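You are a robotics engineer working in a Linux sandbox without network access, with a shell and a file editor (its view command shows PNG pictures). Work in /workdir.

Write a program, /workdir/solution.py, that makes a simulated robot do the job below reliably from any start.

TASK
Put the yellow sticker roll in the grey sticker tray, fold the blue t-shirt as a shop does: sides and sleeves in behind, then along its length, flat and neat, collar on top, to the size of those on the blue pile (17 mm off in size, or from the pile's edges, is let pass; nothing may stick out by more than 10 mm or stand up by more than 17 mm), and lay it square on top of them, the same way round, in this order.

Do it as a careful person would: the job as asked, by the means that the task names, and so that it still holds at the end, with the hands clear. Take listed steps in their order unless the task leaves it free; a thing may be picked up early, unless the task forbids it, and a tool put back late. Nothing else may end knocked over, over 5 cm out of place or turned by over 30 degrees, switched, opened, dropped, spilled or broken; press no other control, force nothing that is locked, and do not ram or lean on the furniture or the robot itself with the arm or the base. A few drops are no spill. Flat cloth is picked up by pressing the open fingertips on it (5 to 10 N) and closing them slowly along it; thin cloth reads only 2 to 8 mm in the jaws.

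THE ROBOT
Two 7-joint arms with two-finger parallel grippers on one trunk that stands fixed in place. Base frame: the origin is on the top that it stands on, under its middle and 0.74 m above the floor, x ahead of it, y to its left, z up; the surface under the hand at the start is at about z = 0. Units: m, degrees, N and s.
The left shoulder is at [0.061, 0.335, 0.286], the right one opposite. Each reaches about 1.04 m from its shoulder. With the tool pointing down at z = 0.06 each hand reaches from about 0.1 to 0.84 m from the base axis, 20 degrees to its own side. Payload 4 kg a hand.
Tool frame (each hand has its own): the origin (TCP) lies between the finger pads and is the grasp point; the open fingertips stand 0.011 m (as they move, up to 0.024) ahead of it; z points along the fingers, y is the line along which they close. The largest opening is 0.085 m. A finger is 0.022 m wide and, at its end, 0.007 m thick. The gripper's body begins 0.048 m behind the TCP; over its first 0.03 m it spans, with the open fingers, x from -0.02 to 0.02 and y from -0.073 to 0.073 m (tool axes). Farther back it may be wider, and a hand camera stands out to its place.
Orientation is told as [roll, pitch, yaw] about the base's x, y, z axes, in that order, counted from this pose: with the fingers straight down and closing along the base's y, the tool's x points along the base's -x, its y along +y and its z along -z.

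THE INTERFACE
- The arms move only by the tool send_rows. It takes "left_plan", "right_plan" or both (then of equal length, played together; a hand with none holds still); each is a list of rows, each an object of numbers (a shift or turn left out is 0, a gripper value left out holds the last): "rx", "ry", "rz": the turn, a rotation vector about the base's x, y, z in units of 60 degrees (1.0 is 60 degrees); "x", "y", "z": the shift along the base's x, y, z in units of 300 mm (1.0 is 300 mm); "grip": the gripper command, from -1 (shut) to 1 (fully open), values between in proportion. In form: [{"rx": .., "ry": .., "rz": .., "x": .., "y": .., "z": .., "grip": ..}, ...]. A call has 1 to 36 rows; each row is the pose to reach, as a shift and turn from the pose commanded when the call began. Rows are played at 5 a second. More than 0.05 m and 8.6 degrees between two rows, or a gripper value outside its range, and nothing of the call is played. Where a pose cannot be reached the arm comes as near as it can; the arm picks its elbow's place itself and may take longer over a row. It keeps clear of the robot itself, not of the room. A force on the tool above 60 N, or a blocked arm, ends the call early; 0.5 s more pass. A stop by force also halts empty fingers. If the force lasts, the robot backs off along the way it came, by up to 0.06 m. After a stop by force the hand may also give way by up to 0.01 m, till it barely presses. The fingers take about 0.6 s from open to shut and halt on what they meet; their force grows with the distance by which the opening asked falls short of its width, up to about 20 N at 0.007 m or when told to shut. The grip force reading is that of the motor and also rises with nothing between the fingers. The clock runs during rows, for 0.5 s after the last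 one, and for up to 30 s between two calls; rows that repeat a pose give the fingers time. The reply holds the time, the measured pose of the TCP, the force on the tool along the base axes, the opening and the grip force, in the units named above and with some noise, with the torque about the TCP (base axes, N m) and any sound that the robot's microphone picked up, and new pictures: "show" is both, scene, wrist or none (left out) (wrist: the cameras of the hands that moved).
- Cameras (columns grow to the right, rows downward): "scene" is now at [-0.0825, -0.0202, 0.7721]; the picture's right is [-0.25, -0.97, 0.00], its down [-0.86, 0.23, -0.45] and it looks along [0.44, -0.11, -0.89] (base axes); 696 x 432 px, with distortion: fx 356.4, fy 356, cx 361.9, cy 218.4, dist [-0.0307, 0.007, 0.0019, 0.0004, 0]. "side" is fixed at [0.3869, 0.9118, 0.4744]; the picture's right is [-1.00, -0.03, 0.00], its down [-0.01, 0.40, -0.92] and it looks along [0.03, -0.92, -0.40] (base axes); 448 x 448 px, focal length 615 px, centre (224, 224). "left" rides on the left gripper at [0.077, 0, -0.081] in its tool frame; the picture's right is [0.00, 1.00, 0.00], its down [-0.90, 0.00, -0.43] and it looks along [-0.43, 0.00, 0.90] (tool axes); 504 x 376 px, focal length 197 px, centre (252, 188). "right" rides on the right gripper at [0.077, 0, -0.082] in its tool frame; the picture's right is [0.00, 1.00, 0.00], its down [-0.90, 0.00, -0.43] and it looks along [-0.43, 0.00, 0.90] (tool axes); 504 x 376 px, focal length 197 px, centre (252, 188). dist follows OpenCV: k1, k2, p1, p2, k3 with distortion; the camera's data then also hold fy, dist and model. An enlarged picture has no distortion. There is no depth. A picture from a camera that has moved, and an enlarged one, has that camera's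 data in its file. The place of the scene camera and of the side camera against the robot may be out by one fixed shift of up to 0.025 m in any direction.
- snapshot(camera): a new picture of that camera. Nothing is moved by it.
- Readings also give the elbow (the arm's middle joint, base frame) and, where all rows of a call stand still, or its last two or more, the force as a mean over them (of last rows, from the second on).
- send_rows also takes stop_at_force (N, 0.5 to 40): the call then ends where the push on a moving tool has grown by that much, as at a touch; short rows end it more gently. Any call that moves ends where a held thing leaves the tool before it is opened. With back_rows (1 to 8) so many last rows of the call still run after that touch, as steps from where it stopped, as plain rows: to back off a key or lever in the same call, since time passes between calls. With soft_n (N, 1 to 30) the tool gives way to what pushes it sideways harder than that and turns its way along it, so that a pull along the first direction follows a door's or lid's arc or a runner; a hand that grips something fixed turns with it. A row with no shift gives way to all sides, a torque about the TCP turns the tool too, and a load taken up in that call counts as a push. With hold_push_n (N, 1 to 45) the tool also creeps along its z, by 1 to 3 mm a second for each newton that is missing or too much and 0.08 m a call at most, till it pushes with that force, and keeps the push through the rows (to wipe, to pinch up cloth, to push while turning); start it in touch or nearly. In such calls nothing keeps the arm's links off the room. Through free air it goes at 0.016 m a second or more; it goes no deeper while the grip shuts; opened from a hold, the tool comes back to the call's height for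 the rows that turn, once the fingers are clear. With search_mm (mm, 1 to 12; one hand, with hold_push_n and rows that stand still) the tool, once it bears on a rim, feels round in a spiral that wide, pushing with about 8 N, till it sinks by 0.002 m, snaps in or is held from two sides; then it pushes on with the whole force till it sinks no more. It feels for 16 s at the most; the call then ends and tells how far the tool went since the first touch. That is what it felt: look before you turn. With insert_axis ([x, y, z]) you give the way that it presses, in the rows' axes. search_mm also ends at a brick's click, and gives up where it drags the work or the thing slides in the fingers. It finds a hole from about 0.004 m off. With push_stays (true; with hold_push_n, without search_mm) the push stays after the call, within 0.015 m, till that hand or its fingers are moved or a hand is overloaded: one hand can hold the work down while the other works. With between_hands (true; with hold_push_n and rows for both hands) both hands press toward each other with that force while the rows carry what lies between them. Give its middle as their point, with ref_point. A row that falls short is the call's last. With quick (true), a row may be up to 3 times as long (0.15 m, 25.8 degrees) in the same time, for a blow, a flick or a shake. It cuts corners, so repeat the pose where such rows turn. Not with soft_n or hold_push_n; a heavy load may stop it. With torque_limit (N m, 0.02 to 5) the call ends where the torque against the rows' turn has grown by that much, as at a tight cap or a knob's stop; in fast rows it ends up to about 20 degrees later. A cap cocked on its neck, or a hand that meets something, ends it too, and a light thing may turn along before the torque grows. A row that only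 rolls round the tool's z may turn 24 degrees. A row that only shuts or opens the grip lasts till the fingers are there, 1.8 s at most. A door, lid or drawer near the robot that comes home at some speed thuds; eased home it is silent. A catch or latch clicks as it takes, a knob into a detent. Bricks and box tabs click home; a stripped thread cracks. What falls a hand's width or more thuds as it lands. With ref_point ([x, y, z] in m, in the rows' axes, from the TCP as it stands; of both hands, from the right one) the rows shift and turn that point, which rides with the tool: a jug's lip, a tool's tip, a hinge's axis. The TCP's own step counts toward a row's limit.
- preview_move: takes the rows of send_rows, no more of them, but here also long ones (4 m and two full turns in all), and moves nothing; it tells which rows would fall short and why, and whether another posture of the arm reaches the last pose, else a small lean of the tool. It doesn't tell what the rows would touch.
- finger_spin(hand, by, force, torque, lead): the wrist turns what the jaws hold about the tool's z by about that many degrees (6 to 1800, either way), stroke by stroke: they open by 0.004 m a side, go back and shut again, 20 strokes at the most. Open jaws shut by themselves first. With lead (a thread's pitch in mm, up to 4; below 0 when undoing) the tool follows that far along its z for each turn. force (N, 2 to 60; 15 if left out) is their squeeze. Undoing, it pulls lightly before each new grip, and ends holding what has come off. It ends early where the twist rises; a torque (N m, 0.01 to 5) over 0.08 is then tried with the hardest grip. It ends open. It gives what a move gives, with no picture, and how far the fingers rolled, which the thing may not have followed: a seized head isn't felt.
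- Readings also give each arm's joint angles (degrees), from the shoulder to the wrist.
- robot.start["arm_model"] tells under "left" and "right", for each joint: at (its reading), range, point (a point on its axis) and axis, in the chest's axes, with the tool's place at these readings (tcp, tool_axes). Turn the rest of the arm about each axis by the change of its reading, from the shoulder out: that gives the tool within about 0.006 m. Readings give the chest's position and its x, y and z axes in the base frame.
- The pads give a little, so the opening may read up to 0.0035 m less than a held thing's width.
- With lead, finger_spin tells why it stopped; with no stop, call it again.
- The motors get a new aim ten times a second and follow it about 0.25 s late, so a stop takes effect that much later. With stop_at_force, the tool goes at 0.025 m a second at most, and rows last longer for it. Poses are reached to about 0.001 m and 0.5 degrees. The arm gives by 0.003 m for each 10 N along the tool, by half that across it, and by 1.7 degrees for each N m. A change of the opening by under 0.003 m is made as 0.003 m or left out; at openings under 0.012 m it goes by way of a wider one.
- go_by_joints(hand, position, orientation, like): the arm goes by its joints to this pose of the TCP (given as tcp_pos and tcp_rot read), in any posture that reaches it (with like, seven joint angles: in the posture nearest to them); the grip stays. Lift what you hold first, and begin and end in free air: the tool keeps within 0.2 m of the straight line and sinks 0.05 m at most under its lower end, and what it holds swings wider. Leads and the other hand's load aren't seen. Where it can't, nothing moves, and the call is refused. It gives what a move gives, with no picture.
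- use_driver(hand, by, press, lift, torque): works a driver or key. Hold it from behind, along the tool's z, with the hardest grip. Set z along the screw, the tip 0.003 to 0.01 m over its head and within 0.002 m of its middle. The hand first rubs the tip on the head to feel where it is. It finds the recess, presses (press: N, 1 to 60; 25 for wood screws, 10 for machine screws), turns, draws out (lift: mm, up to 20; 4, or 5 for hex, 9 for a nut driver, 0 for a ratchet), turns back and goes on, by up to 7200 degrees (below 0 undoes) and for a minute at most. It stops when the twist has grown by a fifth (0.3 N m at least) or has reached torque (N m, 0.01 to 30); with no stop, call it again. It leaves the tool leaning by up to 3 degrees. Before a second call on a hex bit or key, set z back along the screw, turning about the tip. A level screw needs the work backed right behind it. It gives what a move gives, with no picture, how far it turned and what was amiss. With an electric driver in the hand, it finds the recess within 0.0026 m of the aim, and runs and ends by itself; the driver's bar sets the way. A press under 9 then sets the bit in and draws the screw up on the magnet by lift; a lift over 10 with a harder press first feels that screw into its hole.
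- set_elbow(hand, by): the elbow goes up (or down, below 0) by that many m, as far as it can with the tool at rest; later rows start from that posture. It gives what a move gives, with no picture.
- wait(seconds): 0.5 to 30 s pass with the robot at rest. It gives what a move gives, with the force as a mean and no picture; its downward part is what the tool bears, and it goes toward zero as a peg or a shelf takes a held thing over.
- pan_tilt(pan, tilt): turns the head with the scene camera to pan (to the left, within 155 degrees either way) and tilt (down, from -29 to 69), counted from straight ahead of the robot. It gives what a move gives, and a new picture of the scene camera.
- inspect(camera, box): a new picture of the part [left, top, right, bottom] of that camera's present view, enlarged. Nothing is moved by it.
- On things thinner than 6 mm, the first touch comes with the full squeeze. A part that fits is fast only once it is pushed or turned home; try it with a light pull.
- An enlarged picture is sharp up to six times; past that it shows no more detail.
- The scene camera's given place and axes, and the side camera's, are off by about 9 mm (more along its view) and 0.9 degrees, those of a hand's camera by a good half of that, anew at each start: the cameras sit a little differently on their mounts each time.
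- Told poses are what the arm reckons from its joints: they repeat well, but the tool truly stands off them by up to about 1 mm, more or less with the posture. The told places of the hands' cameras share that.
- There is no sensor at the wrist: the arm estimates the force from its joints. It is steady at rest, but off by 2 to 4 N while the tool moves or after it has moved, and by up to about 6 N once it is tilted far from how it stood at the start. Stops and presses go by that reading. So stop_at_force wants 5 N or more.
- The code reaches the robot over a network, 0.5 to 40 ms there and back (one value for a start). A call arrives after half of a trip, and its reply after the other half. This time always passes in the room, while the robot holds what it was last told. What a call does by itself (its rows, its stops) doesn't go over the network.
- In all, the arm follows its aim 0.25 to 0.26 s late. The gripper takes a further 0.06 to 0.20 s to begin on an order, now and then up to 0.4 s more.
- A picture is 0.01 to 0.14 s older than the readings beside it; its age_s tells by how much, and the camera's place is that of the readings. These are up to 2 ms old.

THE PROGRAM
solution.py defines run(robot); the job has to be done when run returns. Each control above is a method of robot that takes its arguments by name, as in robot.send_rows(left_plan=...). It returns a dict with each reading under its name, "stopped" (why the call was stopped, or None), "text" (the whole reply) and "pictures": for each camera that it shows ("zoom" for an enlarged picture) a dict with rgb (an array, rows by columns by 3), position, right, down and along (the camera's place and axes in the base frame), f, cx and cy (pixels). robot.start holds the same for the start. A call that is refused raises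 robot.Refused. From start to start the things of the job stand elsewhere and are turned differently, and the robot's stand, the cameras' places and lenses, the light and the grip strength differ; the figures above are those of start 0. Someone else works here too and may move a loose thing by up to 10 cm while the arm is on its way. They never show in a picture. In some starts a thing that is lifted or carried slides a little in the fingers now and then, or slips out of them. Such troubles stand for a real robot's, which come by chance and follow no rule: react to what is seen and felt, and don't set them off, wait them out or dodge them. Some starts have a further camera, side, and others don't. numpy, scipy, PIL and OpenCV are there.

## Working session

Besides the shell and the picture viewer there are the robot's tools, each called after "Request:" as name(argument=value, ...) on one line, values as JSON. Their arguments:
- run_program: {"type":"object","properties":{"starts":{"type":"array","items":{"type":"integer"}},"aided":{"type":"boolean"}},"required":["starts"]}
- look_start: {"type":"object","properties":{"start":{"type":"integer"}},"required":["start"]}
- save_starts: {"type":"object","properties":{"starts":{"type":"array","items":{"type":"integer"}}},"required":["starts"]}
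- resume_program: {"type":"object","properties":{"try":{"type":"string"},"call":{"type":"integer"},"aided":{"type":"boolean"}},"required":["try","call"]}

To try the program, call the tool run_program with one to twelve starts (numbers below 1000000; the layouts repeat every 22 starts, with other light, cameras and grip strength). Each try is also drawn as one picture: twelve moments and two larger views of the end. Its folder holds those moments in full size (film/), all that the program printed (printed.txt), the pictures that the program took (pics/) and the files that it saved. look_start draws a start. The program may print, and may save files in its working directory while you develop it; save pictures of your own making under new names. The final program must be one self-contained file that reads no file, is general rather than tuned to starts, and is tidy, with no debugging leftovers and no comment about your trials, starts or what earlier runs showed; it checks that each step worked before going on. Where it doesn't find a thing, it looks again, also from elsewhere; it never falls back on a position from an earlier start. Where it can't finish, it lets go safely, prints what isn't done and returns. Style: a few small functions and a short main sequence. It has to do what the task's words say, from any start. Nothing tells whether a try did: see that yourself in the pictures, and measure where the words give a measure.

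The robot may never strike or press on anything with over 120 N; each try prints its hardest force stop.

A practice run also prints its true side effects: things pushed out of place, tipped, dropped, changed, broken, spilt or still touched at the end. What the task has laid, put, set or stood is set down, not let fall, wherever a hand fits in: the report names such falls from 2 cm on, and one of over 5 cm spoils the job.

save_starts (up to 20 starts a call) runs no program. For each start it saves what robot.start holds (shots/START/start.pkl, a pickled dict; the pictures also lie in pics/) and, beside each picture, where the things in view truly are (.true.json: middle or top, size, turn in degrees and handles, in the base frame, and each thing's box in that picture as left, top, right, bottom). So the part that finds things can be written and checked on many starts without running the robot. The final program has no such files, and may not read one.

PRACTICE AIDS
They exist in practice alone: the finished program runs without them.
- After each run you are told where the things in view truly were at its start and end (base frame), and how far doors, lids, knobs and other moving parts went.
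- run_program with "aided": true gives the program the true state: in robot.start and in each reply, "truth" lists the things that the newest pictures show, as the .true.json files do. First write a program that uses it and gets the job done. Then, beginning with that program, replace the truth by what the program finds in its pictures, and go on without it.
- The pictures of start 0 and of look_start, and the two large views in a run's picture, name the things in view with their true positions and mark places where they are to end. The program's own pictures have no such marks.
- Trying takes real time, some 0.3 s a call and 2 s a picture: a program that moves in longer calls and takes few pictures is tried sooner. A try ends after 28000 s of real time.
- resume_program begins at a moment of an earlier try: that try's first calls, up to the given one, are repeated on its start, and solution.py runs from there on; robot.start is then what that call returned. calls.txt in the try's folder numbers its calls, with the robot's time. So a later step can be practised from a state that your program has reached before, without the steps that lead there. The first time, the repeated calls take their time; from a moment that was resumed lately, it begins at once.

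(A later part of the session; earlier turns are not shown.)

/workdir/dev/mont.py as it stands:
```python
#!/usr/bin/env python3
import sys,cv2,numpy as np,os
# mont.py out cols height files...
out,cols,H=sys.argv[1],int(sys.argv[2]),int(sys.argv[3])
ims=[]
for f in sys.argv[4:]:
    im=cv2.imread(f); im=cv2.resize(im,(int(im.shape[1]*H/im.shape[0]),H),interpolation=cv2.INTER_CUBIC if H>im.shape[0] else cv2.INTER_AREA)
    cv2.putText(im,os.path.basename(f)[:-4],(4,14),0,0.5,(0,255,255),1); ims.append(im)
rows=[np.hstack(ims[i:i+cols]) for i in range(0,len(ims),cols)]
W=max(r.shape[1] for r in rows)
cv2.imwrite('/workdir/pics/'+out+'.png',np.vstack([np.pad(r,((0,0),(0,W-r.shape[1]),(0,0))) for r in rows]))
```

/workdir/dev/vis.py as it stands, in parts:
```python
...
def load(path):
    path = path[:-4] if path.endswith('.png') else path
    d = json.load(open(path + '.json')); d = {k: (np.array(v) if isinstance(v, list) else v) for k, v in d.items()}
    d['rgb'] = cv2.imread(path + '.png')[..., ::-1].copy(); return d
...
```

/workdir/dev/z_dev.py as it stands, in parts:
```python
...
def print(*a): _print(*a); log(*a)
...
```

```bash
cd /workdir && cat runs/017_start24/log.txt | cut -c1-260; ls runs/017_start24/pics
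```

```text
variant None
>> survey
1 t=7.1 l [0.42, 0.22, 0.331] F=[-0.0, 1.0, 1.0] w=0.0853 J=[10, 9, -7, 91, 1, 79, -18]
2 t=16.2 r [0.42, -0.15, 0.33] F=[-2.0, 0.0, 0.0] w=0.0853 J=[22, 13, -5, 87, 1, 79, -27]
3 t=17.2 r [0.42, -0.15, 0.33] F=[-2.0, 0.0, -0.0] w=0.0853 J=[22, 13, -5, 87, 1, 79, -27]
4 t=18.3 l [0.42, 0.2, 0.329] F=[0.0, 1.0, 1.0] w=0.0853 J=[12, 10, -8, 91, 1, 78, -21] r [0.428, -0.143, 0.33] F=[-0.0, -2.0, 1.0] w=0.0853 J=[22, 14, -5, 85, 1, 80, -28]
5 t=21.4 l [0.4, 0.2, 0.329] F=[0.0, 0.0, -0.0] w=0.0853 J=[21, 7, 0, 94, 0, 78, -110] r [0.388, -0.173, 0.33] F=[-2.0, 1.0, 0.0] w=0.0853 J=[29, 7, 5, 94, 0, 78, -114]
>> roll_to_tray
6 t=23.5 r [0.4, -0.271, 0.27] F=[0.0, 1.0, -1.0] w=0.0853 J=[15, 7, 7, 105, -1, 67, -52]
7 t=24.6 l [0.47, 0.19, 0.33] F=[-0.0, -0.0, 1.0] w=0.0853 J=[19, 17, 1, 81, 0, 81, -108]
8 t=28.0 l [0.33, 0.249, 0.33] F=[2.0, -0.0, -0.0] w=0.0853 J=[11, -2, -5, 105, 0, 78, -16]
9 t=29.0 l [0.36, 0.25, 0.33] F=[1.0, -0.0, 1.0] w=0.0853 J=[10, 0, -4, 101, 0, 77, -14]
10 t=31.1 l [0.529, 0.293, 0.112] F=[-1.0, 1.0, 1.0] w=0.0853 J=[4, 51, 0, 68, 0, 85, 0]
11 t=32.3 l [0.532, 0.294, 0.064] F=[1.0, -1.0, -0.0] w=0.0800 J=[4, 55, 0, 69, 0, 80, 0]
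12 t=33.2 l [0.536, 0.294, 0.072] F=[0.0, -0.0, -1.0] w=0.0524 J=[4, 55, 0, 68, 0, 81, 0]
13 t=34.5 l [0.538, 0.294, 0.075] F=[-0.0, -0.0, -0.0] w=0.0512 J=[4, 55, 0, 67, 0, 82, 0]
14 t=38.0 l [0.191, 0.224, 0.035] F=[0.0, -2.0, 5.0] w=0.0512 J=[31, 36, -10, 134, 10, 34, -10]
15 t=39.2 l [0.189, 0.227, 0.028] F=[2.0, -1.0, 0.0] w=0.0664 J=[31, 38, -10, 134, 10, 33, -11]
16 t=40.3 l [0.189, 0.226, 0.088] F=[0.0, -1.0, -0.0] w=0.0664 J=[28, 27, -13, 132, 7, 45, -8]
17 t=42.6 l [0.33, 0.25, 0.33] F=[1.0, -0.0, 0.0] w=0.0832 J=[14, -2, -1, 105, 0, 78, -15]
18 t=43.6 l [0.36, 0.25, 0.33] F=[-1.0, 0.0, -0.0] w=0.0832 J=[13, 0, -1, 101, 0, 77, -14]
19 t=46.5 l [0.42, 0.24, 0.27] F=[-1.0, -0.0, -0.0] w=0.0832 J=[18, 11, 4, 101, 0, 68, -103]
20 t=48.5 r [0.372, -0.113, 0.33] F=[-3.0, -1.0, -1.0] w=0.0853 J=[52, 9, 21, 92, -3, 79, -120]
  SEEN [0.1625, -0.1393] 1.4 [0.435, 0.263, 0.0012]
  TRUTH {'neck': [0.16, -0.137, 0.002], 'corners': [[0.243, 0.117, 0.003], [0.253, -0.388, 0.003], [0.598, -0.295, 0.002], [0.591, 0.038, 0.002]], 'own_corners': [[0.591, 0.038, 0.002], [0.598, -0.295, 0.002], [0.253, -0.388, 0.003], [0.243, 0.117, 0.003]], 't
>> fold_side left
21 t=51.6 l [0.258, 0.112, 0.143] F=[1.0, 0.0, 0.0] w=0.0300 J=[33, 13, -17, 127, 7, 39, -57]
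>> take_up
22 t=55.6 l [0.258, 0.11, 0.025] F=[0.0, 0.0, 7.0] w=0.0272 J=[42, 32, -6, 134, 16, 12, -66] r [0.554, 0.025, 0.026] F=[0.0, 3.0, 4.0] w=0.0304 J=[35, 56, 0, 68, 0, 54, -34]
23 t=57.2 l [0.259, 0.1, 0.026] F=[2.0, 2.0, 7.0] w=0.0020 J=[43, 33, -6, 133, 16, 14, -67] r [0.555, 0.014, 0.026] F=[-2.0, 2.0, 4.0] w=0.0048 J=[34, 55, 0, 70, 0, 53, -33]
>> turn_over
24 t=60.1 l [0.265, -0.174, 0.058] F=[-0.0, 1.0, -0.0] w=0.0020 J=[61, 47, -11, 83, 11, 50, -78] r [0.556, -0.072, 0.048] F=[0.0, -1.0, 0.0] w=0.0048 J=[27, 49, 0, 80, 0, 50, -26]
>> let_go
25 t=61.2 l [0.264, -0.174, 0.059] F=[0.0, 1.0, -0.0] w=0.0220 J=[61, 47, -11, 83, 11, 50, -78] r [0.556, -0.072, 0.048] F=[0.0, -1.0, 0.0] w=0.0220 J=[27, 49, 0, 80, 0, 50, -26]
26 t=64.6 l [0.267, -0.214, 0.106] F=[0.0, 0.0, -1.0] w=0.0452 J=[41, 65, -68, 71, 59, 79, -106] r [0.557, -0.112, 0.096] F=[-0.0, 1.0, 1.0] w=0.0448 J=[23, 43, 0, 82, 0, 53, -22]
27 t=67.9 l [0.42, 0.24, 0.27] F=[1.0, 0.0, 0.0] w=0.0848 J=[-39, 31, -80, 100, 32, 76, -138]
28 t=71.2 r [0.374, -0.199, 0.331] F=[0.0, -2.0, 0.0] w=0.0853 J=[39, 4, 18, 98, -1, 77, -111]
  SEEN [0.1633, -0.1348] 1.5 [0.435, 0.0945, 0.0033]
  TRUTH {'neck': [0.163, -0.131, 0.002], 'corners': [[0.165, -0.049, 0.004], [0.254, -0.382, 0.002], [0.599, -0.29, 0.002], [0.594, -0.031, 0.007]], 'own_corners': [[0.592, -0.092, 0.018], [0.599, -0.29, 0.002], [0.254, -0.382, 0.002], [0.261, -0.192, 0.015]],
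>> centre_shirt
29 t=74.4 r [0.522, -0.075, 0.174] F=[1.0, 1.0, 0.0] w=0.0200 J=[29, 35, 2, 81, -1, 63, -27]
30 t=78.3 l [0.251, -0.073, 0.028] F=[2.0, 2.0, 7.0] w=0.0204 J=[27, 62, -65, 104, 67, 61, -122] r [0.492, -0.076, 0.028] F=[-2.0, -0.0, 4.0] w=0.0200 J=[30, 45, 1, 94, -1, 39, -27]
31 t=80.2 l [0.265, 0.028, 0.028] F=[0.0, -2.0, 6.0] w=0.0204 J=[14, 58, -66, 121, 71, 56, -123] r [0.506, 0.019, 0.028] F=[-0.0, -2.0, 5.0] w=0.0200 J=[39, 51, 2, 80, -2, 48, -36]
32 t=81.1 l [0.264, 0.03, 0.096] F=[0.0, 1.0, 1.0] w=0.0204 J=[10, 52, -74, 118, 60, 61, -116] r [0.505, 0.02, 0.096] F=[-1.0, 0.0, -1.0] w=0.0200 J=[39, 45, 2, 77, -2, 56, -36]
33 t=84.1 l [0.42, 0.24, 0.27] F=[-0.0, -1.0, 0.0] w=0.0848 J=[-39, 30, -80, 100, 31, 76, -137]
34 t=87.2 r [0.385, -0.094, 0.33] F=[0.0, 2.0, 1.0] w=0.0853 J=[55, 12, 25, 88, -5, 79, -119]
  SEEN [0.177, -0.0315] 0.2 [0.435, 0.0945, 0.0031]
  TRUTH {'neck': [0.177, -0.029, 0.002], 'corners': [[0.18, 0.053, 0.004], [0.263, -0.282, 0.002], [0.608, -0.196, 0.002], [0.609, 0.063, 0.008]], 'own_corners': [[0.605, 0.002, 0.018], [0.608, -0.196, 0.002], [0.263, -0.282, 0.002], [0.273, -0.09, 0.015]], 't
>> fold_side right
35 t=90.6 r [0.284, -0.28, 0.143] F=[-2.0, -1.0, -1.0] w=0.0300 J=[25, 13, 19, 129, -7, 49, 0]
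>> take_up
36 t=94.5 l [0.569, -0.184, 0.026] F=[0.0, -1.0, 6.0] w=0.0296 J=[34, 79, -62, 37, 69, 79, -68] r [0.285, -0.278, 0.026] F=[-2.0, -1.0, 9.0] w=0.0276 J=[18, 33, 12, 136, -22, 23, 13]
37 t=96.0 l [0.57, -0.173, 0.027] F=[-0.0, -2.0, 4.0] w=0.0048 J=[32, 79, -62, 37, 67, 80, -67] r [0.285, -0.268, 0.027] F=[-2.0, -1.0, 11.0] w=0.0020 J=[21, 33, 12, 136, -22, 23, 11]
>> turn_over
38 t=99.1 l [0.572, -0.087, 0.048] F=[1.0, 0.0, 1.0] w=0.0044 J=[20, 75, -66, 49, 63, 82, -65] r [0.279, 0.006, 0.059] F=[-1.0, -0.0, -1.0] w=0.0020 J=[66, 34, 13, 114, -14, 33, -43]
>> let_go
39 t=100.3 l [0.572, -0.087, 0.048] F=[1.0, 0.0, 1.0] w=0.0224 J=[20, 75, -66, 49, 63, 82, -65] r [0.279, 0.006, 0.059] F=[-2.0, 0.0, -1.0] w=0.0220 J=[66, 34, 13, 114, -14, 33, -43]
40 t=101.6 l [0.572, -0.047, 0.096] F=[-0.0, 1.0, -0.0] w=0.0456 J=[14, 70, -68, 56, 62, 84, -65] r [0.278, 0.046, 0.107] F=[-1.0, -0.0, -1.0] w=0.0448 J=[70, 31, 15, 105, -11, 44, -48]
41 t=104.7 l [0.42, 0.24, 0.27] F=[-0.0, -0.0, -0.0] w=0.0853 J=[-38, 29, -77, 99, 30, 75, -136]
42 t=108.0 r [0.386, -0.011, 0.331] F=[1.0, -0.0, 2.0] w=0.0853 J=[73, 23, 45, 78, -16, 84, -119]
  SEEN [0.1816, -0.0389] 0.7 [0.432, 0.0941, 0.0042]
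  TRUTH {'neck': [0.178, -0.032, 0.002], 'corners': [[0.181, 0.05, 0.004], [0.185, -0.123, 0.007], [0.61, -0.126, 0.002], [0.61, 0.06, 0.008]], 'own_corners': [[0.607, 0.0, 0.018], [0.607, -0.07, 0.016], [0.271, 0.009, 0.017], [0.276, -0.089, 0.014]], 'top_z':
>> fold_length
44 t=110.3 r [0.6, -0.104, 0.143] F=[-0.0, 1.0, -2.0] w=0.0304 J=[38, 47, 36, 72, -32, 69, -89]
>> take_up
45 t=113.5 l [0.6, 0.037, 0.027] F=[-0.0, 1.0, 6.0] w=0.0344 J=[4, 67, -52, 68, 49, 63, -147] r [0.603, -0.103, 0.027] F=[-2.0, -0.0, 7.0] w=0.0340 J=[37, 56, 33, 77, -38, 56, -84]
46 t=115.6 l [0.586, 0.036, 0.028] F=[1.0, -0.0, 5.0] w=0.0032 J=[4, 65, -51, 71, 49, 62, -149] r [0.589, -0.104, 0.028] F=[1.0, 0.0, 6.0] w=0.0036 J=[38, 54, 32, 81, -38, 53, -83]
>> turn_over
47 t=119.3 l [0.226, 0.033, 0.064] F=[2.0, 0.0, 0.0] w=0.0032 J=[48, 28, -13, 128, 12, 21, -162] r [0.229, -0.108, 0.064] F=[0.0, 1.0, 1.0] w=0.0036 J=[79, 27, 34, 136, -34, 25, -106]
>> let_go
48 t=120.2 l [0.226, 0.033, 0.064] F=[2.0, 0.0, -0.0] w=0.0224 J=[48, 28, -13, 128, 12, 21, -162] r [0.229, -0.108, 0.064] F=[0.0, 1.0, 1.0] w=0.0216 J=[79, 27, 34, 136, -34, 25, -106]
49 t=121.6 l [0.186, 0.032, 0.112] F=[1.0, -0.0, 0.0] w=0.0452 J=[62, 18, -4, 128, 0, 29, -156] r [0.189, -0.108, 0.112] F=[-0.0, -0.0, 3.0] w=0.0448 J=[97, 17, 46, 136, -21, 33, -123]
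50 t=124.7 l [0.42, 0.239, 0.27] F=[0.0, 1.0, 1.0] w=0.0853 J=[22, 10, 10, 101, -2, 67, -101]
51 t=126.8 r [0.28, -0.018, 0.33] F=[-0.0, 0.0, 0.0] w=0.0853 J=[97, 13, 54, 92, -10, 80, -131]
  SEEN [0.1781, -0.0388] 3.6 [0.2164, 0.0987, 0.0042]
  TRUTH {'neck': [0.175, -0.038, 0.002], 'corners': [[0.178, 0.05, 0.01], [0.187, -0.129, 0.005], [0.393, -0.119, 0.007], [0.377, 0.067, 0.017]], 'own_corners': [[0.185, -0.003, 0.006], [0.198, -0.079, 0.007], [0.26, 0.009, 0.013], [0.274, -0.089, 0.011]], 'to
>> spin_packet
53 t=129.2 r [0.4, -0.27, 0.27] F=[-2.0, 1.0, 1.0] w=0.0853 J=[45, 8, 41, 106, -6, 67, -46]
54 t=132.5 l [0.285, -0.034, 0.02] F=[-1.0, 0.0, 6.0] w=0.0804 J=[60, 40, 2, 110, -3, 28, -148]
55 t=138.5 l [0.399, -0.062, 0.02] F=[-2.0, -1.0, 7.0] w=0.0804 J=[22, 58, -47, 90, 50, 54, 11]
56 t=139.4 l [0.4, -0.06, 0.088] F=[1.0, -0.0, -1.0] w=0.0792 J=[20, 53, -52, 88, 45, 61, 14]
57 t=145.1 l [0.42, 0.24, 0.269] F=[-0.0, -1.0, -0.0] w=0.0853 J=[1, 12, -15, 100, 3, 67, -107]
58 t=147.1 r [0.407, -0.039, 0.331] F=[1.0, 1.0, -0.0] w=0.0853 J=[73, 24, 53, 79, -19, 85, -111]
  SEEN [0.5076, -0.0709] 174.9 [0.218, 0.0967, 0.0047]
  TRUTH {'neck': [0.507, -0.073, 0.002], 'corners': [[0.29, -0.147, 0.019], [0.492, -0.159, 0.01], [0.507, 0.019, 0.005], [0.302, 0.039, 0.006]], 'own_corners': [[0.491, -0.106, 0.006], [0.492, -0.031, 0.007], [0.414, -0.106, 0.013], [0.416, -0.008, 0.011]], '
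60 t=149.3 l [0.505, 0.237, 0.33] F=[-1.0, -0.0, 0.0] w=0.0853 J=[2, 20, -13, 77, 4, 82, -106]
>> lay_on_pile
61 t=151.8 r [0.477, -0.144, 0.144] F=[-1.0, 0.0, 1.0] w=0.0300 J=[52, 34, 46, 101, -34, 57, -85]
>> take_up
62 t=154.9 l [0.5, 0.006, 0.027] F=[-1.0, 1.0, 5.0] w=0.0423 J=[23, 53, -16, 80, 8, 51, -124] r [0.486, -0.145, 0.028] F=[0.0, 2.0, 3.0] w=0.0428 J=[42, 49, 37, 99, -43, 51, -78]
63 t=156.5 l [0.486, 0.007, 0.031] F=[0.0, -1.0, 7.0] w=0.0044 J=[22, 54, -18, 76, 6, 57, -123] r [0.473, -0.144, 0.031] F=[0.0, 2.0, 5.0] w=0.0072 J=[40, 50, 36, 96, -42, 58, -79]
64 t=159.2 l [0.379, 0.017, 0.288] F=[0.0, -0.0, 0.0] w=0.0040 J=[27, 20, -20, 87, 4, 71, -133] r [0.366, -0.134, 0.288] F=[-0.0, 1.0, -0.0] w=0.0060 J=[73, 9, 51, 103, -11, 69, -113]
65 t=163.7 l [0.618, 0.373, 0.257] F=[-1.0, -0.0, 1.0] w=0.0036 J=[-14, 21, -9, 95, -1, 38, -86] r [0.63, 0.218, 0.257] F=[-2.0, 0.0, 2.0] w=0.0052 J=[58, 56, 42, 38, -31, 65, -120]
66 t=166.4 l [0.433, 0.36, 0.121] F=[0.0, -1.0, 2.0] w=0.0036 J=[-14, 24, -8, 115, 0, 40, -87] r [0.445, 0.208, 0.122] F=[-3.0, 1.0, 2.0] w=0.0048 J=[67, 57, 37, 53, -35, 74, -122]
>> let_go
67 t=167.3 l [0.433, 0.36, 0.121] F=[0.0, -1.0, 2.0] w=0.0224 J=[-14, 24, -8, 115, 0, 40, -87] r [0.445, 0.208, 0.122] F=[-2.0, 1.0, 1.0] w=0.0220 J=[67, 57, 37, 53, -35, 74, -122]
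68 t=168.8 l [0.394, 0.357, 0.169] F=[0.0, -1.0, -0.0] w=0.0456 J=[-16, 15, -9, 118, -1, 47, -86] r [0.405, 0.205, 0.169] F=[1.0, 2.0, 0.0] w=0.0448 J=[72, 52, 39, 58, -34, 76, -123]
69 t=172.7 r [0.401, -0.269, 0.27] F=[-2.0, 1.0, -0.0] w=0.0853 J=[47, 8, 43, 106, -6, 67, -46]
70 t=174.6 l [0.506, 0.238, 0.33] F=[-1.0, 1.0, 1.0] w=0.0848 J=[1, 20, -14, 77, 5, 82, -106]
  TRUTH {'neck': [0.394, 0.275, 0.048], 'corners': [[0.374, 0.373, 0.035], [0.39, 0.189, 0.03], [0.591, 0.205, 0.05], [0.583, 0.391, 0.048]], 'own_corners': [[0.38, 0.246, 0.052], [0.382, 0.325, 0.049], [0.488, 0.249, 0.052], [0.482, 0.343, 0.055]], 'top_z': 0
real 511
000_left.json
000_left.png
000_right.json
000_right.png
000_scene.json
000_scene.png
000_side.json
000_side.png
005_right.json
005_right.png
006_left.json
006_left.png
006_right.json
006_right.png
007_left.json
007_left.png
007_right.json
007_right.png
010_left.json
010_left.png
011_left.json
011_left.png
013_left.json
013_left.png
014_left.json
014_left.png
023_left.json
023_left.png
024_left.json
024_left.png
027_right.json
027_right.png
038_right.json
038_right.png
047_right.json
047_right.png
058_right.json
058_right.png
060_zoom.json
060_zoom.png
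070_right.json
070_right.png
071_zoom.json
071_zoom.png
079_right.json
079_right.png
080_zoom.json
080_zoom.png
081_left.json
081_left.png
094_left.json
094_left.png
095_zoom.json
095_zoom.png
096_zoom.json
096_zoom.png
```

```bash
cd /workdir && for s in 22 23 28; do echo == $s; grep -E "SEEN|TRUTH|!!" runs/017_start$s/log.txt | cut -c1-260; tail -12 runs/017_start$s/log.txt | cut -c1-260; done
```

```text
== 22
  SEEN [0.1852, -0.1004] 0.0 [0.435, 0.263, 0.0012]
  TRUTH {'neck': [0.186, -0.1, 0.002], 'corners': [[0.274, 0.153, 0.003], [0.274, -0.352, 0.003], [0.621, -0.266, 0.002], [0.62, 0.067, 0.002]], 'own_corners': [[0.62, 0.067, 0.002], [0.621, -0.266, 0.002], [0.274, -0.352, 0.003], [0.274, 0.153, 0.003]], 'top_
  SEEN [0.1884, -0.0943] -0.0 [0.435, 0.0945, 0.0056]
  TRUTH {'neck': [0.189, -0.094, 0.002], 'corners': [[0.193, -0.012, 0.004], [0.277, -0.347, 0.002], [0.623, -0.26, 0.002], [0.622, -0.008, 0.013]], 'own_corners': [[0.618, -0.072, 0.018], [0.623, -0.26, 0.002], [0.277, -0.347, 0.002], [0.282, -0.157, 0.012]],
  SEEN [0.1757, -0.0324] -0.1 [0.435, 0.0945, 0.0044]
  TRUTH {'neck': [0.178, -0.032, 0.002], 'corners': [[0.182, 0.05, 0.004], [0.264, -0.285, 0.002], [0.61, -0.197, 0.002], [0.607, 0.057, 0.013]], 'own_corners': [[0.604, -0.007, 0.018], [0.61, -0.197, 0.002], [0.264, -0.285, 0.002], [0.269, -0.094, 0.012]], 't
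  TRUTH {'neck': [0.179, -0.038, 0.002], 'corners': [[0.183, 0.044, 0.004], [0.259, -0.269, 0.003], [0.599, -0.196, 0.003], [0.61, 0.051, 0.013]], 'own_corners': [[0.606, -0.012, 0.018], [0.599, -0.196, 0.003], [0.268, -0.276, 0.003], [0.272, -0.1, 0.012]], 't
34 t=87.4 r [0.385, -0.094, 0.33] F=[0.0, 1.0, -1.0] w=0.0848 J=[53, 12, 22, 88, -4, 79, -120]
  SEEN [0.1757, -0.0324] -0.1 [0.435, 0.0945, 0.0044]
  TRUTH {'neck': [0.178, -0.032, 0.002], 'corners': [[0.182, 0.05, 0.004], [0.264, -0.285, 0.002], [0.61, -0.197, 0.002], [0.607, 0.057, 0.013]], 'own_corners': [[0.604, -0.007, 0.018], [0.61, -0.197, 0.002], [0.264, -0.285, 0.002], [0.269, -0.094, 0.012]], 't
>> fold_side right
35 t=90.8 r [0.282, -0.282, 0.143] F=[-1.0, 0.0, 0.0] w=0.0296 J=[26, 12, 20, 130, -7, 49, 0]
>> take_up
36 t=94.8 l [0.568, -0.188, 0.026] F=[-2.0, 0.0, 5.0] w=0.0304 J=[45, 70, -8, 38, 14, 66, -53] r [0.282, -0.279, 0.027] F=[-2.0, 1.0, 9.0] w=0.0273 J=[17, 32, 10, 137, -20, 22, 11]
37 t=96.9 l [0.569, -0.177, 0.027] F=[1.0, -2.0, 4.0] w=0.0044 J=[44, 69, -9, 38, 14, 67, -52] r [0.283, -0.27, 0.027] F=[-1.0, -4.0, 12.0] w=0.0016 J=[19, 32, 10, 136, -20, 22, 9]
Not done: the fingers missed the cloth
  TRUTH {'neck': [0.179, -0.038, 0.002], 'corners': [[0.183, 0.044, 0.004], [0.259, -0.269, 0.003], [0.599, -0.196, 0.003], [0.61, 0.051, 0.013]], 'own_corners': [[0.606, -0.012, 0.018], [0.599, -0.196, 0.003], [0.268, -0.276, 0.003], [0.272, -0.1, 0.012]], 't
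end KeyError('left')
real 159
== 23
  SEEN [0.1691, -0.142] 2.4 [0.435, 0.263, 0.0016]
  TRUTH {'neck': [0.169, -0.143, 0.002], 'corners': [[0.246, 0.113, 0.003], [0.268, -0.391, 0.003], [0.61, -0.29, 0.002], [0.596, 0.042, 0.002]], 'own_corners': [[0.596, 0.042, 0.002], [0.61, -0.29, 0.002], [0.268, -0.391, 0.003], [0.246, 0.113, 0.003]], 'top_
  SEEN [0.1723, -0.1356] 2.4 [0.435, 0.0945, 0.0022]
  TRUTH {'neck': [0.173, -0.138, 0.002], 'corners': [[0.177, -0.047, 0.005], [0.271, -0.387, 0.002], [0.614, -0.284, 0.002], [0.601, -0.029, 0.009]], 'own_corners': [[0.598, -0.09, 0.017], [0.614, -0.284, 0.002], [0.271, -0.387, 0.002], [0.268, -0.187, 0.013]]
  SEEN [0.1719, -0.0326] 0.2 [0.435, 0.0945, 0.0024]
  TRUTH {'neck': [0.174, -0.035, 0.002], 'corners': [[0.18, 0.056, 0.005], [0.262, -0.288, 0.002], [0.608, -0.197, 0.002], [0.603, 0.06, 0.009]], 'own_corners': [[0.599, -0.002, 0.017], [0.608, -0.197, 0.002], [0.262, -0.288, 0.002], [0.265, -0.086, 0.013]], '
  SEEN [0.1766, -0.0339] -0.1 [0.4316, 0.0915, 0.0041]
  TRUTH {'neck': [0.176, -0.04, 0.002], 'corners': [[0.182, 0.052, 0.005], [0.179, -0.122, 0.006], [0.608, -0.128, 0.008], [0.606, 0.056, 0.01]], 'own_corners': [[0.602, -0.006, 0.017], [0.605, -0.068, 0.018], [0.276, 0.018, 0.024], [0.271, -0.085, 0.012]], 't
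  SEEN [0.1758, -0.0318] 1.2 [0.2176, 0.0948, 0.0055]
  TRUTH {'neck': [0.175, -0.041, 0.002], 'corners': [[0.18, 0.05, 0.004], [0.18, -0.123, 0.004], [0.39, -0.117, 0.01], [0.386, 0.06, 0.012]], 'own_corners': [[0.19, 0.003, 0.008], [0.191, -0.072, 0.015], [0.268, 0.022, 0.015], [0.269, -0.085, 0.011]], 'top_z':
  !! stopped in row 2 (left hand): the held thing left the tool; the commanded pose is now the measured one
  TRUTH {'neck': [0.505, -0.064, 0.002], 'corners': [[0.282, -0.137, 0.013], [0.488, -0.153, 0.003], [0.51, 0.017, 0.005], [0.302, 0.039, 0.01]], 'own_corners': [[0.484, -0.105, 0.007], [0.495, -0.034, 0.012], [0.404, -0.114, 0.015], [0.418, -0.009, 0.011]], '
  SEEN [0.1758, -0.0318] 1.2 [0.2176, 0.0948, 0.0055]
  TRUTH {'neck': [0.175, -0.041, 0.002], 'corners': [[0.18, 0.05, 0.004], [0.18, -0.123, 0.004], [0.39, -0.117, 0.01], [0.386, 0.06, 0.012]], 'own_corners': [[0.19, 0.003, 0.008], [0.191, -0.072, 0.015], [0.268, 0.022, 0.015], [0.269, -0.085, 0.011]], 'top_z':
>> spin_packet
53 t=128.4 r [0.4, -0.27, 0.27] F=[-2.0, 0.0, -0.0] w=0.0852 J=[42, 8, 37, 106, -5, 67, -48]
54 t=132.2 l [0.283, -0.03, 0.021] F=[-1.0, -1.0, 4.0] w=0.0800 J=[59, 40, 1, 110, -2, 28, -147]
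55 t=138.2 l [0.399, -0.061, 0.02] F=[-2.0, -0.0, 4.0] w=0.0796 J=[22, 59, -48, 90, 51, 54, 10]
56 t=139.1 l [0.399, -0.06, 0.089] F=[-1.0, 0.0, -0.0] w=0.0788 J=[20, 53, -52, 88, 45, 61, 14]
  !! stopped in row 2 (left hand): the held thing left the tool; the commanded pose is now the measured one
Not done: stopped in row 2 (left hand): the held thing left the tool; the commanded pose is now the measured one
  TRUTH {'neck': [0.505, -0.064, 0.002], 'corners': [[0.282, -0.137, 0.013], [0.488, -0.153, 0.003], [0.51, 0.017, 0.005], [0.302, 0.039, 0.01]], 'own_corners': [[0.484, -0.105, 0.007], [0.495, -0.034, 0.012], [0.404, -0.114, 0.015], [0.418, -0.009, 0.011]], '
end KeyError('left')
real 371
== 28
  SEEN [0.1115, -0.1608] 5.3 [0.435, 0.263, 0.0013]
  TRUTH {'neck': [0.111, -0.159, 0.002], 'corners': [[0.176, 0.1, 0.003], [0.221, -0.402, 0.003], [0.559, -0.285, 0.002], [0.528, 0.046, 0.002]], 'own_corners': [[0.528, 0.046, 0.002], [0.559, -0.285, 0.002], [0.221, -0.402, 0.003], [0.176, 0.1, 0.003]], 'top_
  !! left hand out of reach, approached as far as the arm can: row 3 (row 3: the arm would meet the other arm; short by 0.007 m and 0.0 degrees)
  TRUTH {'neck': [0.113, -0.154, 0.002], 'corners': [[0.11, -0.072, 0.005], [0.223, -0.398, 0.002], [0.56, -0.28, 0.002], [0.536, -0.03, 0.013]], 'own_corners': [[0.537, -0.095, 0.018], [0.56, -0.28, 0.002], [0.223, -0.398, 0.002], [0.215, -0.212, 0.015]], 'to
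22 t=56.9 l [0.192, 0.095, 0.026] F=[-1.0, 2.0, 8.0] w=0.0265 J=[46, 32, -12, 137, 11, 12, -72] r [0.491, 0.03, 0.025] F=[-1.0, -0.0, 7.0] w=0.0299 J=[36, 52, -6, 80, 7, 47, -40]
23 t=58.5 l [0.192, 0.085, 0.026] F=[-1.0, 2.0, 6.0] w=0.0024 J=[54, 32, -7, 137, 11, 11, -76] r [0.492, 0.019, 0.026] F=[-0.0, 0.0, 4.0] w=0.0037 J=[35, 51, -6, 82, 7, 46, -38]
>> turn_over
24 t=61.6 l [0.216, -0.188, 0.059] F=[-1.0, 3.0, -1.0] w=0.0024 J=[68, 46, -9, 85, 9, 48, -85] r [0.5, -0.067, 0.048] F=[-0.0, -1.0, 1.0] w=0.0037 J=[26, 45, -7, 91, 7, 44, -31]
>> let_go
25 t=62.6 l [0.216, -0.188, 0.059] F=[-1.0, 3.0, -1.0] w=0.0224 J=[67, 46, -9, 85, 9, 48, -85] r [0.5, -0.067, 0.048] F=[-0.0, -1.0, 2.0] w=0.0218 J=[26, 45, -7, 91, 7, 44, -31]
26 t=65.6 l [0.22, -0.225, 0.079] F=[-1.0, 0.0, -1.0] w=0.0456 J=[48, 62, -57, 74, 52, 70, -113] r [0.503, -0.104, 0.074] F=[-1.0, -1.0, -0.0] w=0.0456 J=[22, 41, -7, 93, 7, 45, -28]
  !! left hand out of reach, approached as far as the arm can: row 3 (row 3: the arm would meet the other arm; short by 0.007 m and 0.0 degrees)
Not done: a hand could not reach its pose
  TRUTH {'neck': [0.113, -0.154, 0.002], 'corners': [[0.11, -0.072, 0.005], [0.223, -0.398, 0.002], [0.56, -0.28, 0.002], [0.536, -0.03, 0.013]], 'own_corners': [[0.537, -0.095, 0.018], [0.56, -0.28, 0.002], [0.223, -0.398, 0.002], [0.215, -0.212, 0.015]], 'to
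end KeyError('left')
real 121
```

```bash
cd /workdir && python3 dev/mont.py m 3 420 runs/017_start24/pics/{060,071,080,095,096}_zoom.png; grep TRUTH runs/017_start24/log.txt | sed 's/.*top_z/top_z/'
```

```text
top_z': 0.01}
top_z': 0.021}
top_z': 0.02}
top_z': 0.026}
top_z': 0.038}
top_z': 0.036}
top_z': 0.075}
```

View /workdir/pics/m.png

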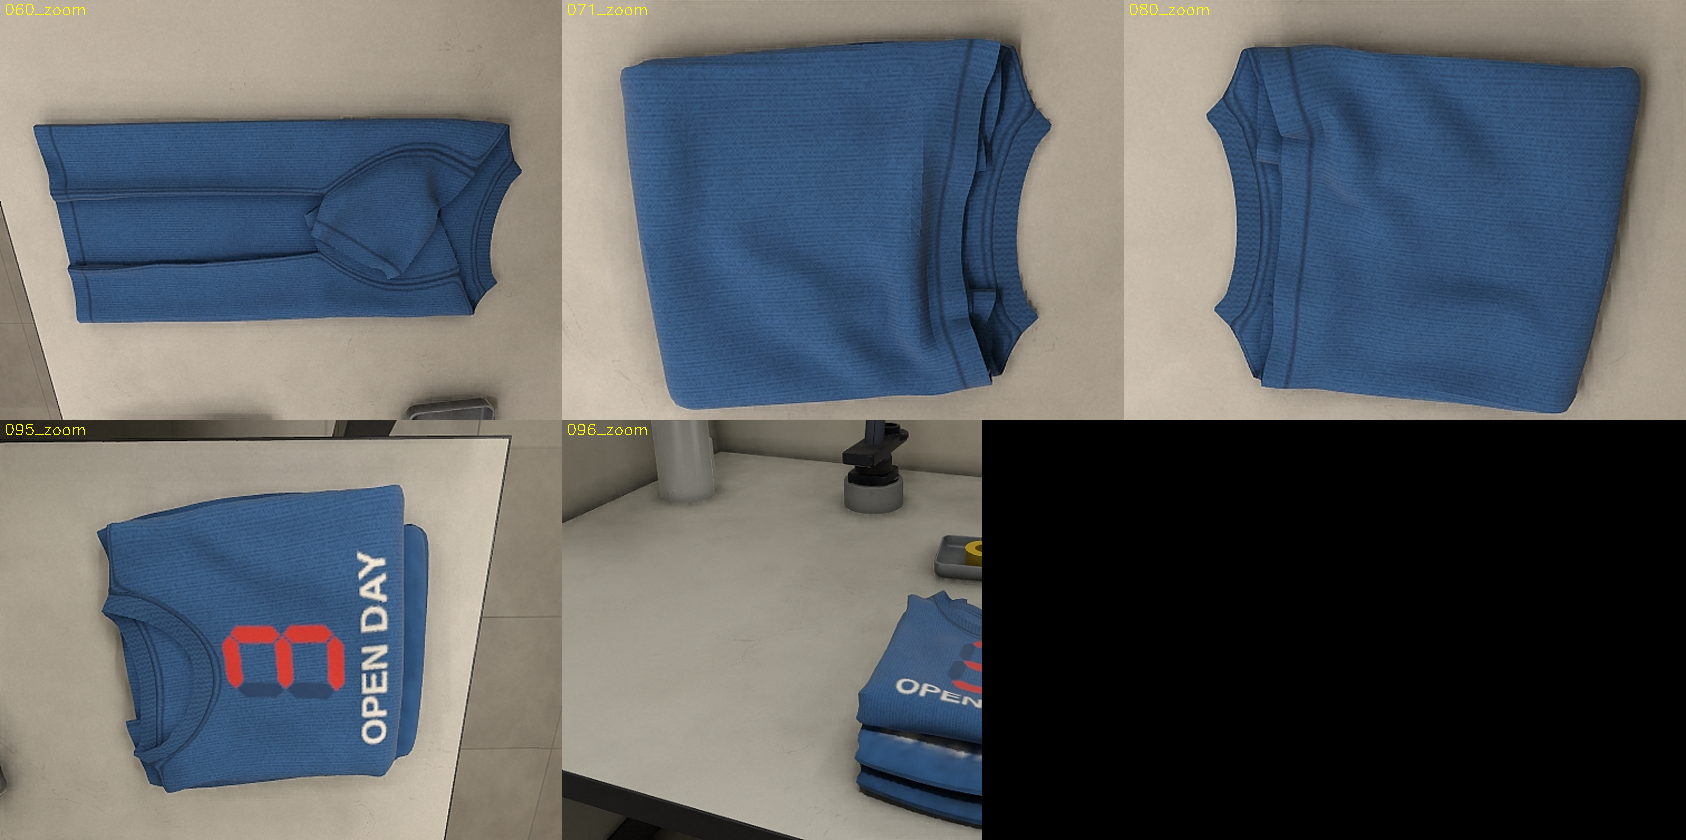

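View /workdir/runs/017_start24/film.png

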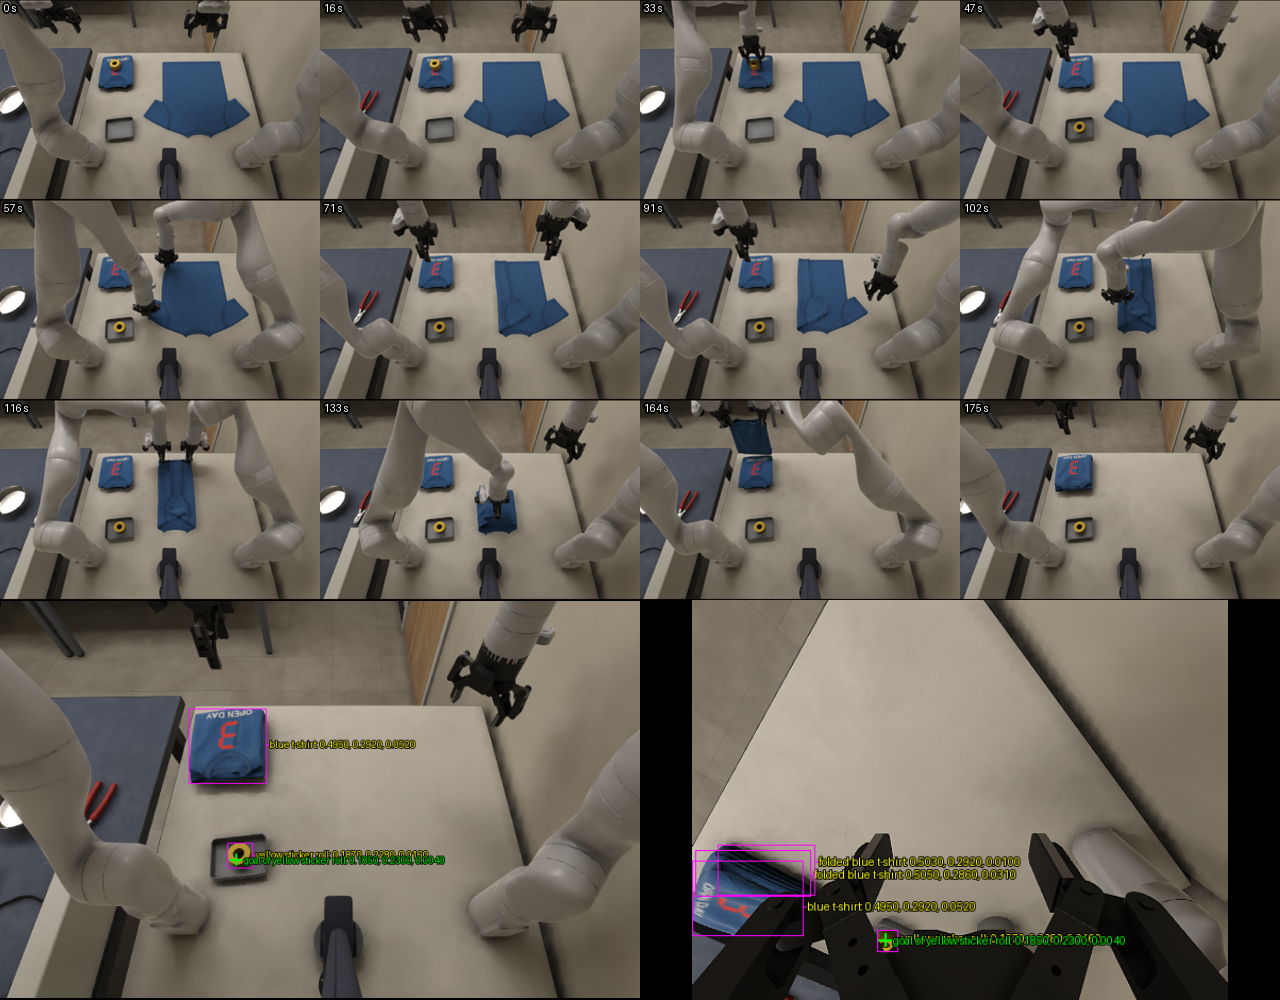

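```bash
cd /workdir && python3 - <<'E'
import pickle
s=pickle.load(open('shots/0/start.pkl','rb'))
m=s['arm_model']['right']
print({k:(v if k!='joints' else None) for k,v in m.items()} if isinstance(m,dict) else m)
for j in m.get('joints',[]): print(j)
E
grep -n "" runs/017_start24/calls.txt | sed -n '40,62p' | cut -c1-150
```

```text
{'at': [24.76, 25.46, -14.91, 78.95, 6.54, 76.41, 140.19], 'range': [[-175.0, 175.0], [-126.0, 126.0], [-175.0, 175.0], [2.0, 145.0], [-175.0, 175.0], [-117.0, 117.0], [-175.0, 175.0]], 'point': [[0.06, -0.33, -0.1283], [0.0623, -0.3349, 0.0], [0.1471, -0.3028, 0.19], [0.2253, -0.2599, 0.3806], [0.377, -0.1252, 0.3324], [0.4559, -0.0592, 0.3075], [0.4559, -0.059, 0.1401]], 'axis': [[0.0, 0.0, 1.0], [-0.4188, 0.9081, 0.0], [-0.3904, -0.1801, -0.9029], [-0.6156, 0.7802, 0.1106], [-0.7467, -0.6224, 0.2348], [-0.6403, 0.7681, -0.0002], [-0.0003, 0.0, 1.0]], 'slides': [False, False, False, False, False, False, False], 'tcp': [0.4559, -0.059, -0.002], 'tool_axes': [[-1.0, -0.0001, -0.0003], [-0.0001, 1.0, 0.0], [0.0003, 0.0, -1.0]]}
40:40 101.6 s send_rows
41:41 104.7 s send_rows
42:42 108.0 s send_rows
43:43 108.2 s inspect
44:44 110.3 s send_rows
45:45 113.5 s send_rows
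46:46 115.6 s send_rows
47:47 119.3 s send_rows
48:48 120.2 s send_rows
49:49 121.6 s send_rows
50:50 124.7 s send_rows
51:51 126.8 s send_rows
52:52 126.9 s inspect
53:53 129.2 s send_rows
54:54 132.5 s send_rows
55:55 138.5 s send_rows
56:56 139.4 s send_rows
57:57 145.1 s send_rows
58:58 147.1 s send_rows
59:59 147.2 s inspect
60:60 149.3 s send_rows
61:61 151.8 s send_rows
62:62 154.9 s send_rows
```

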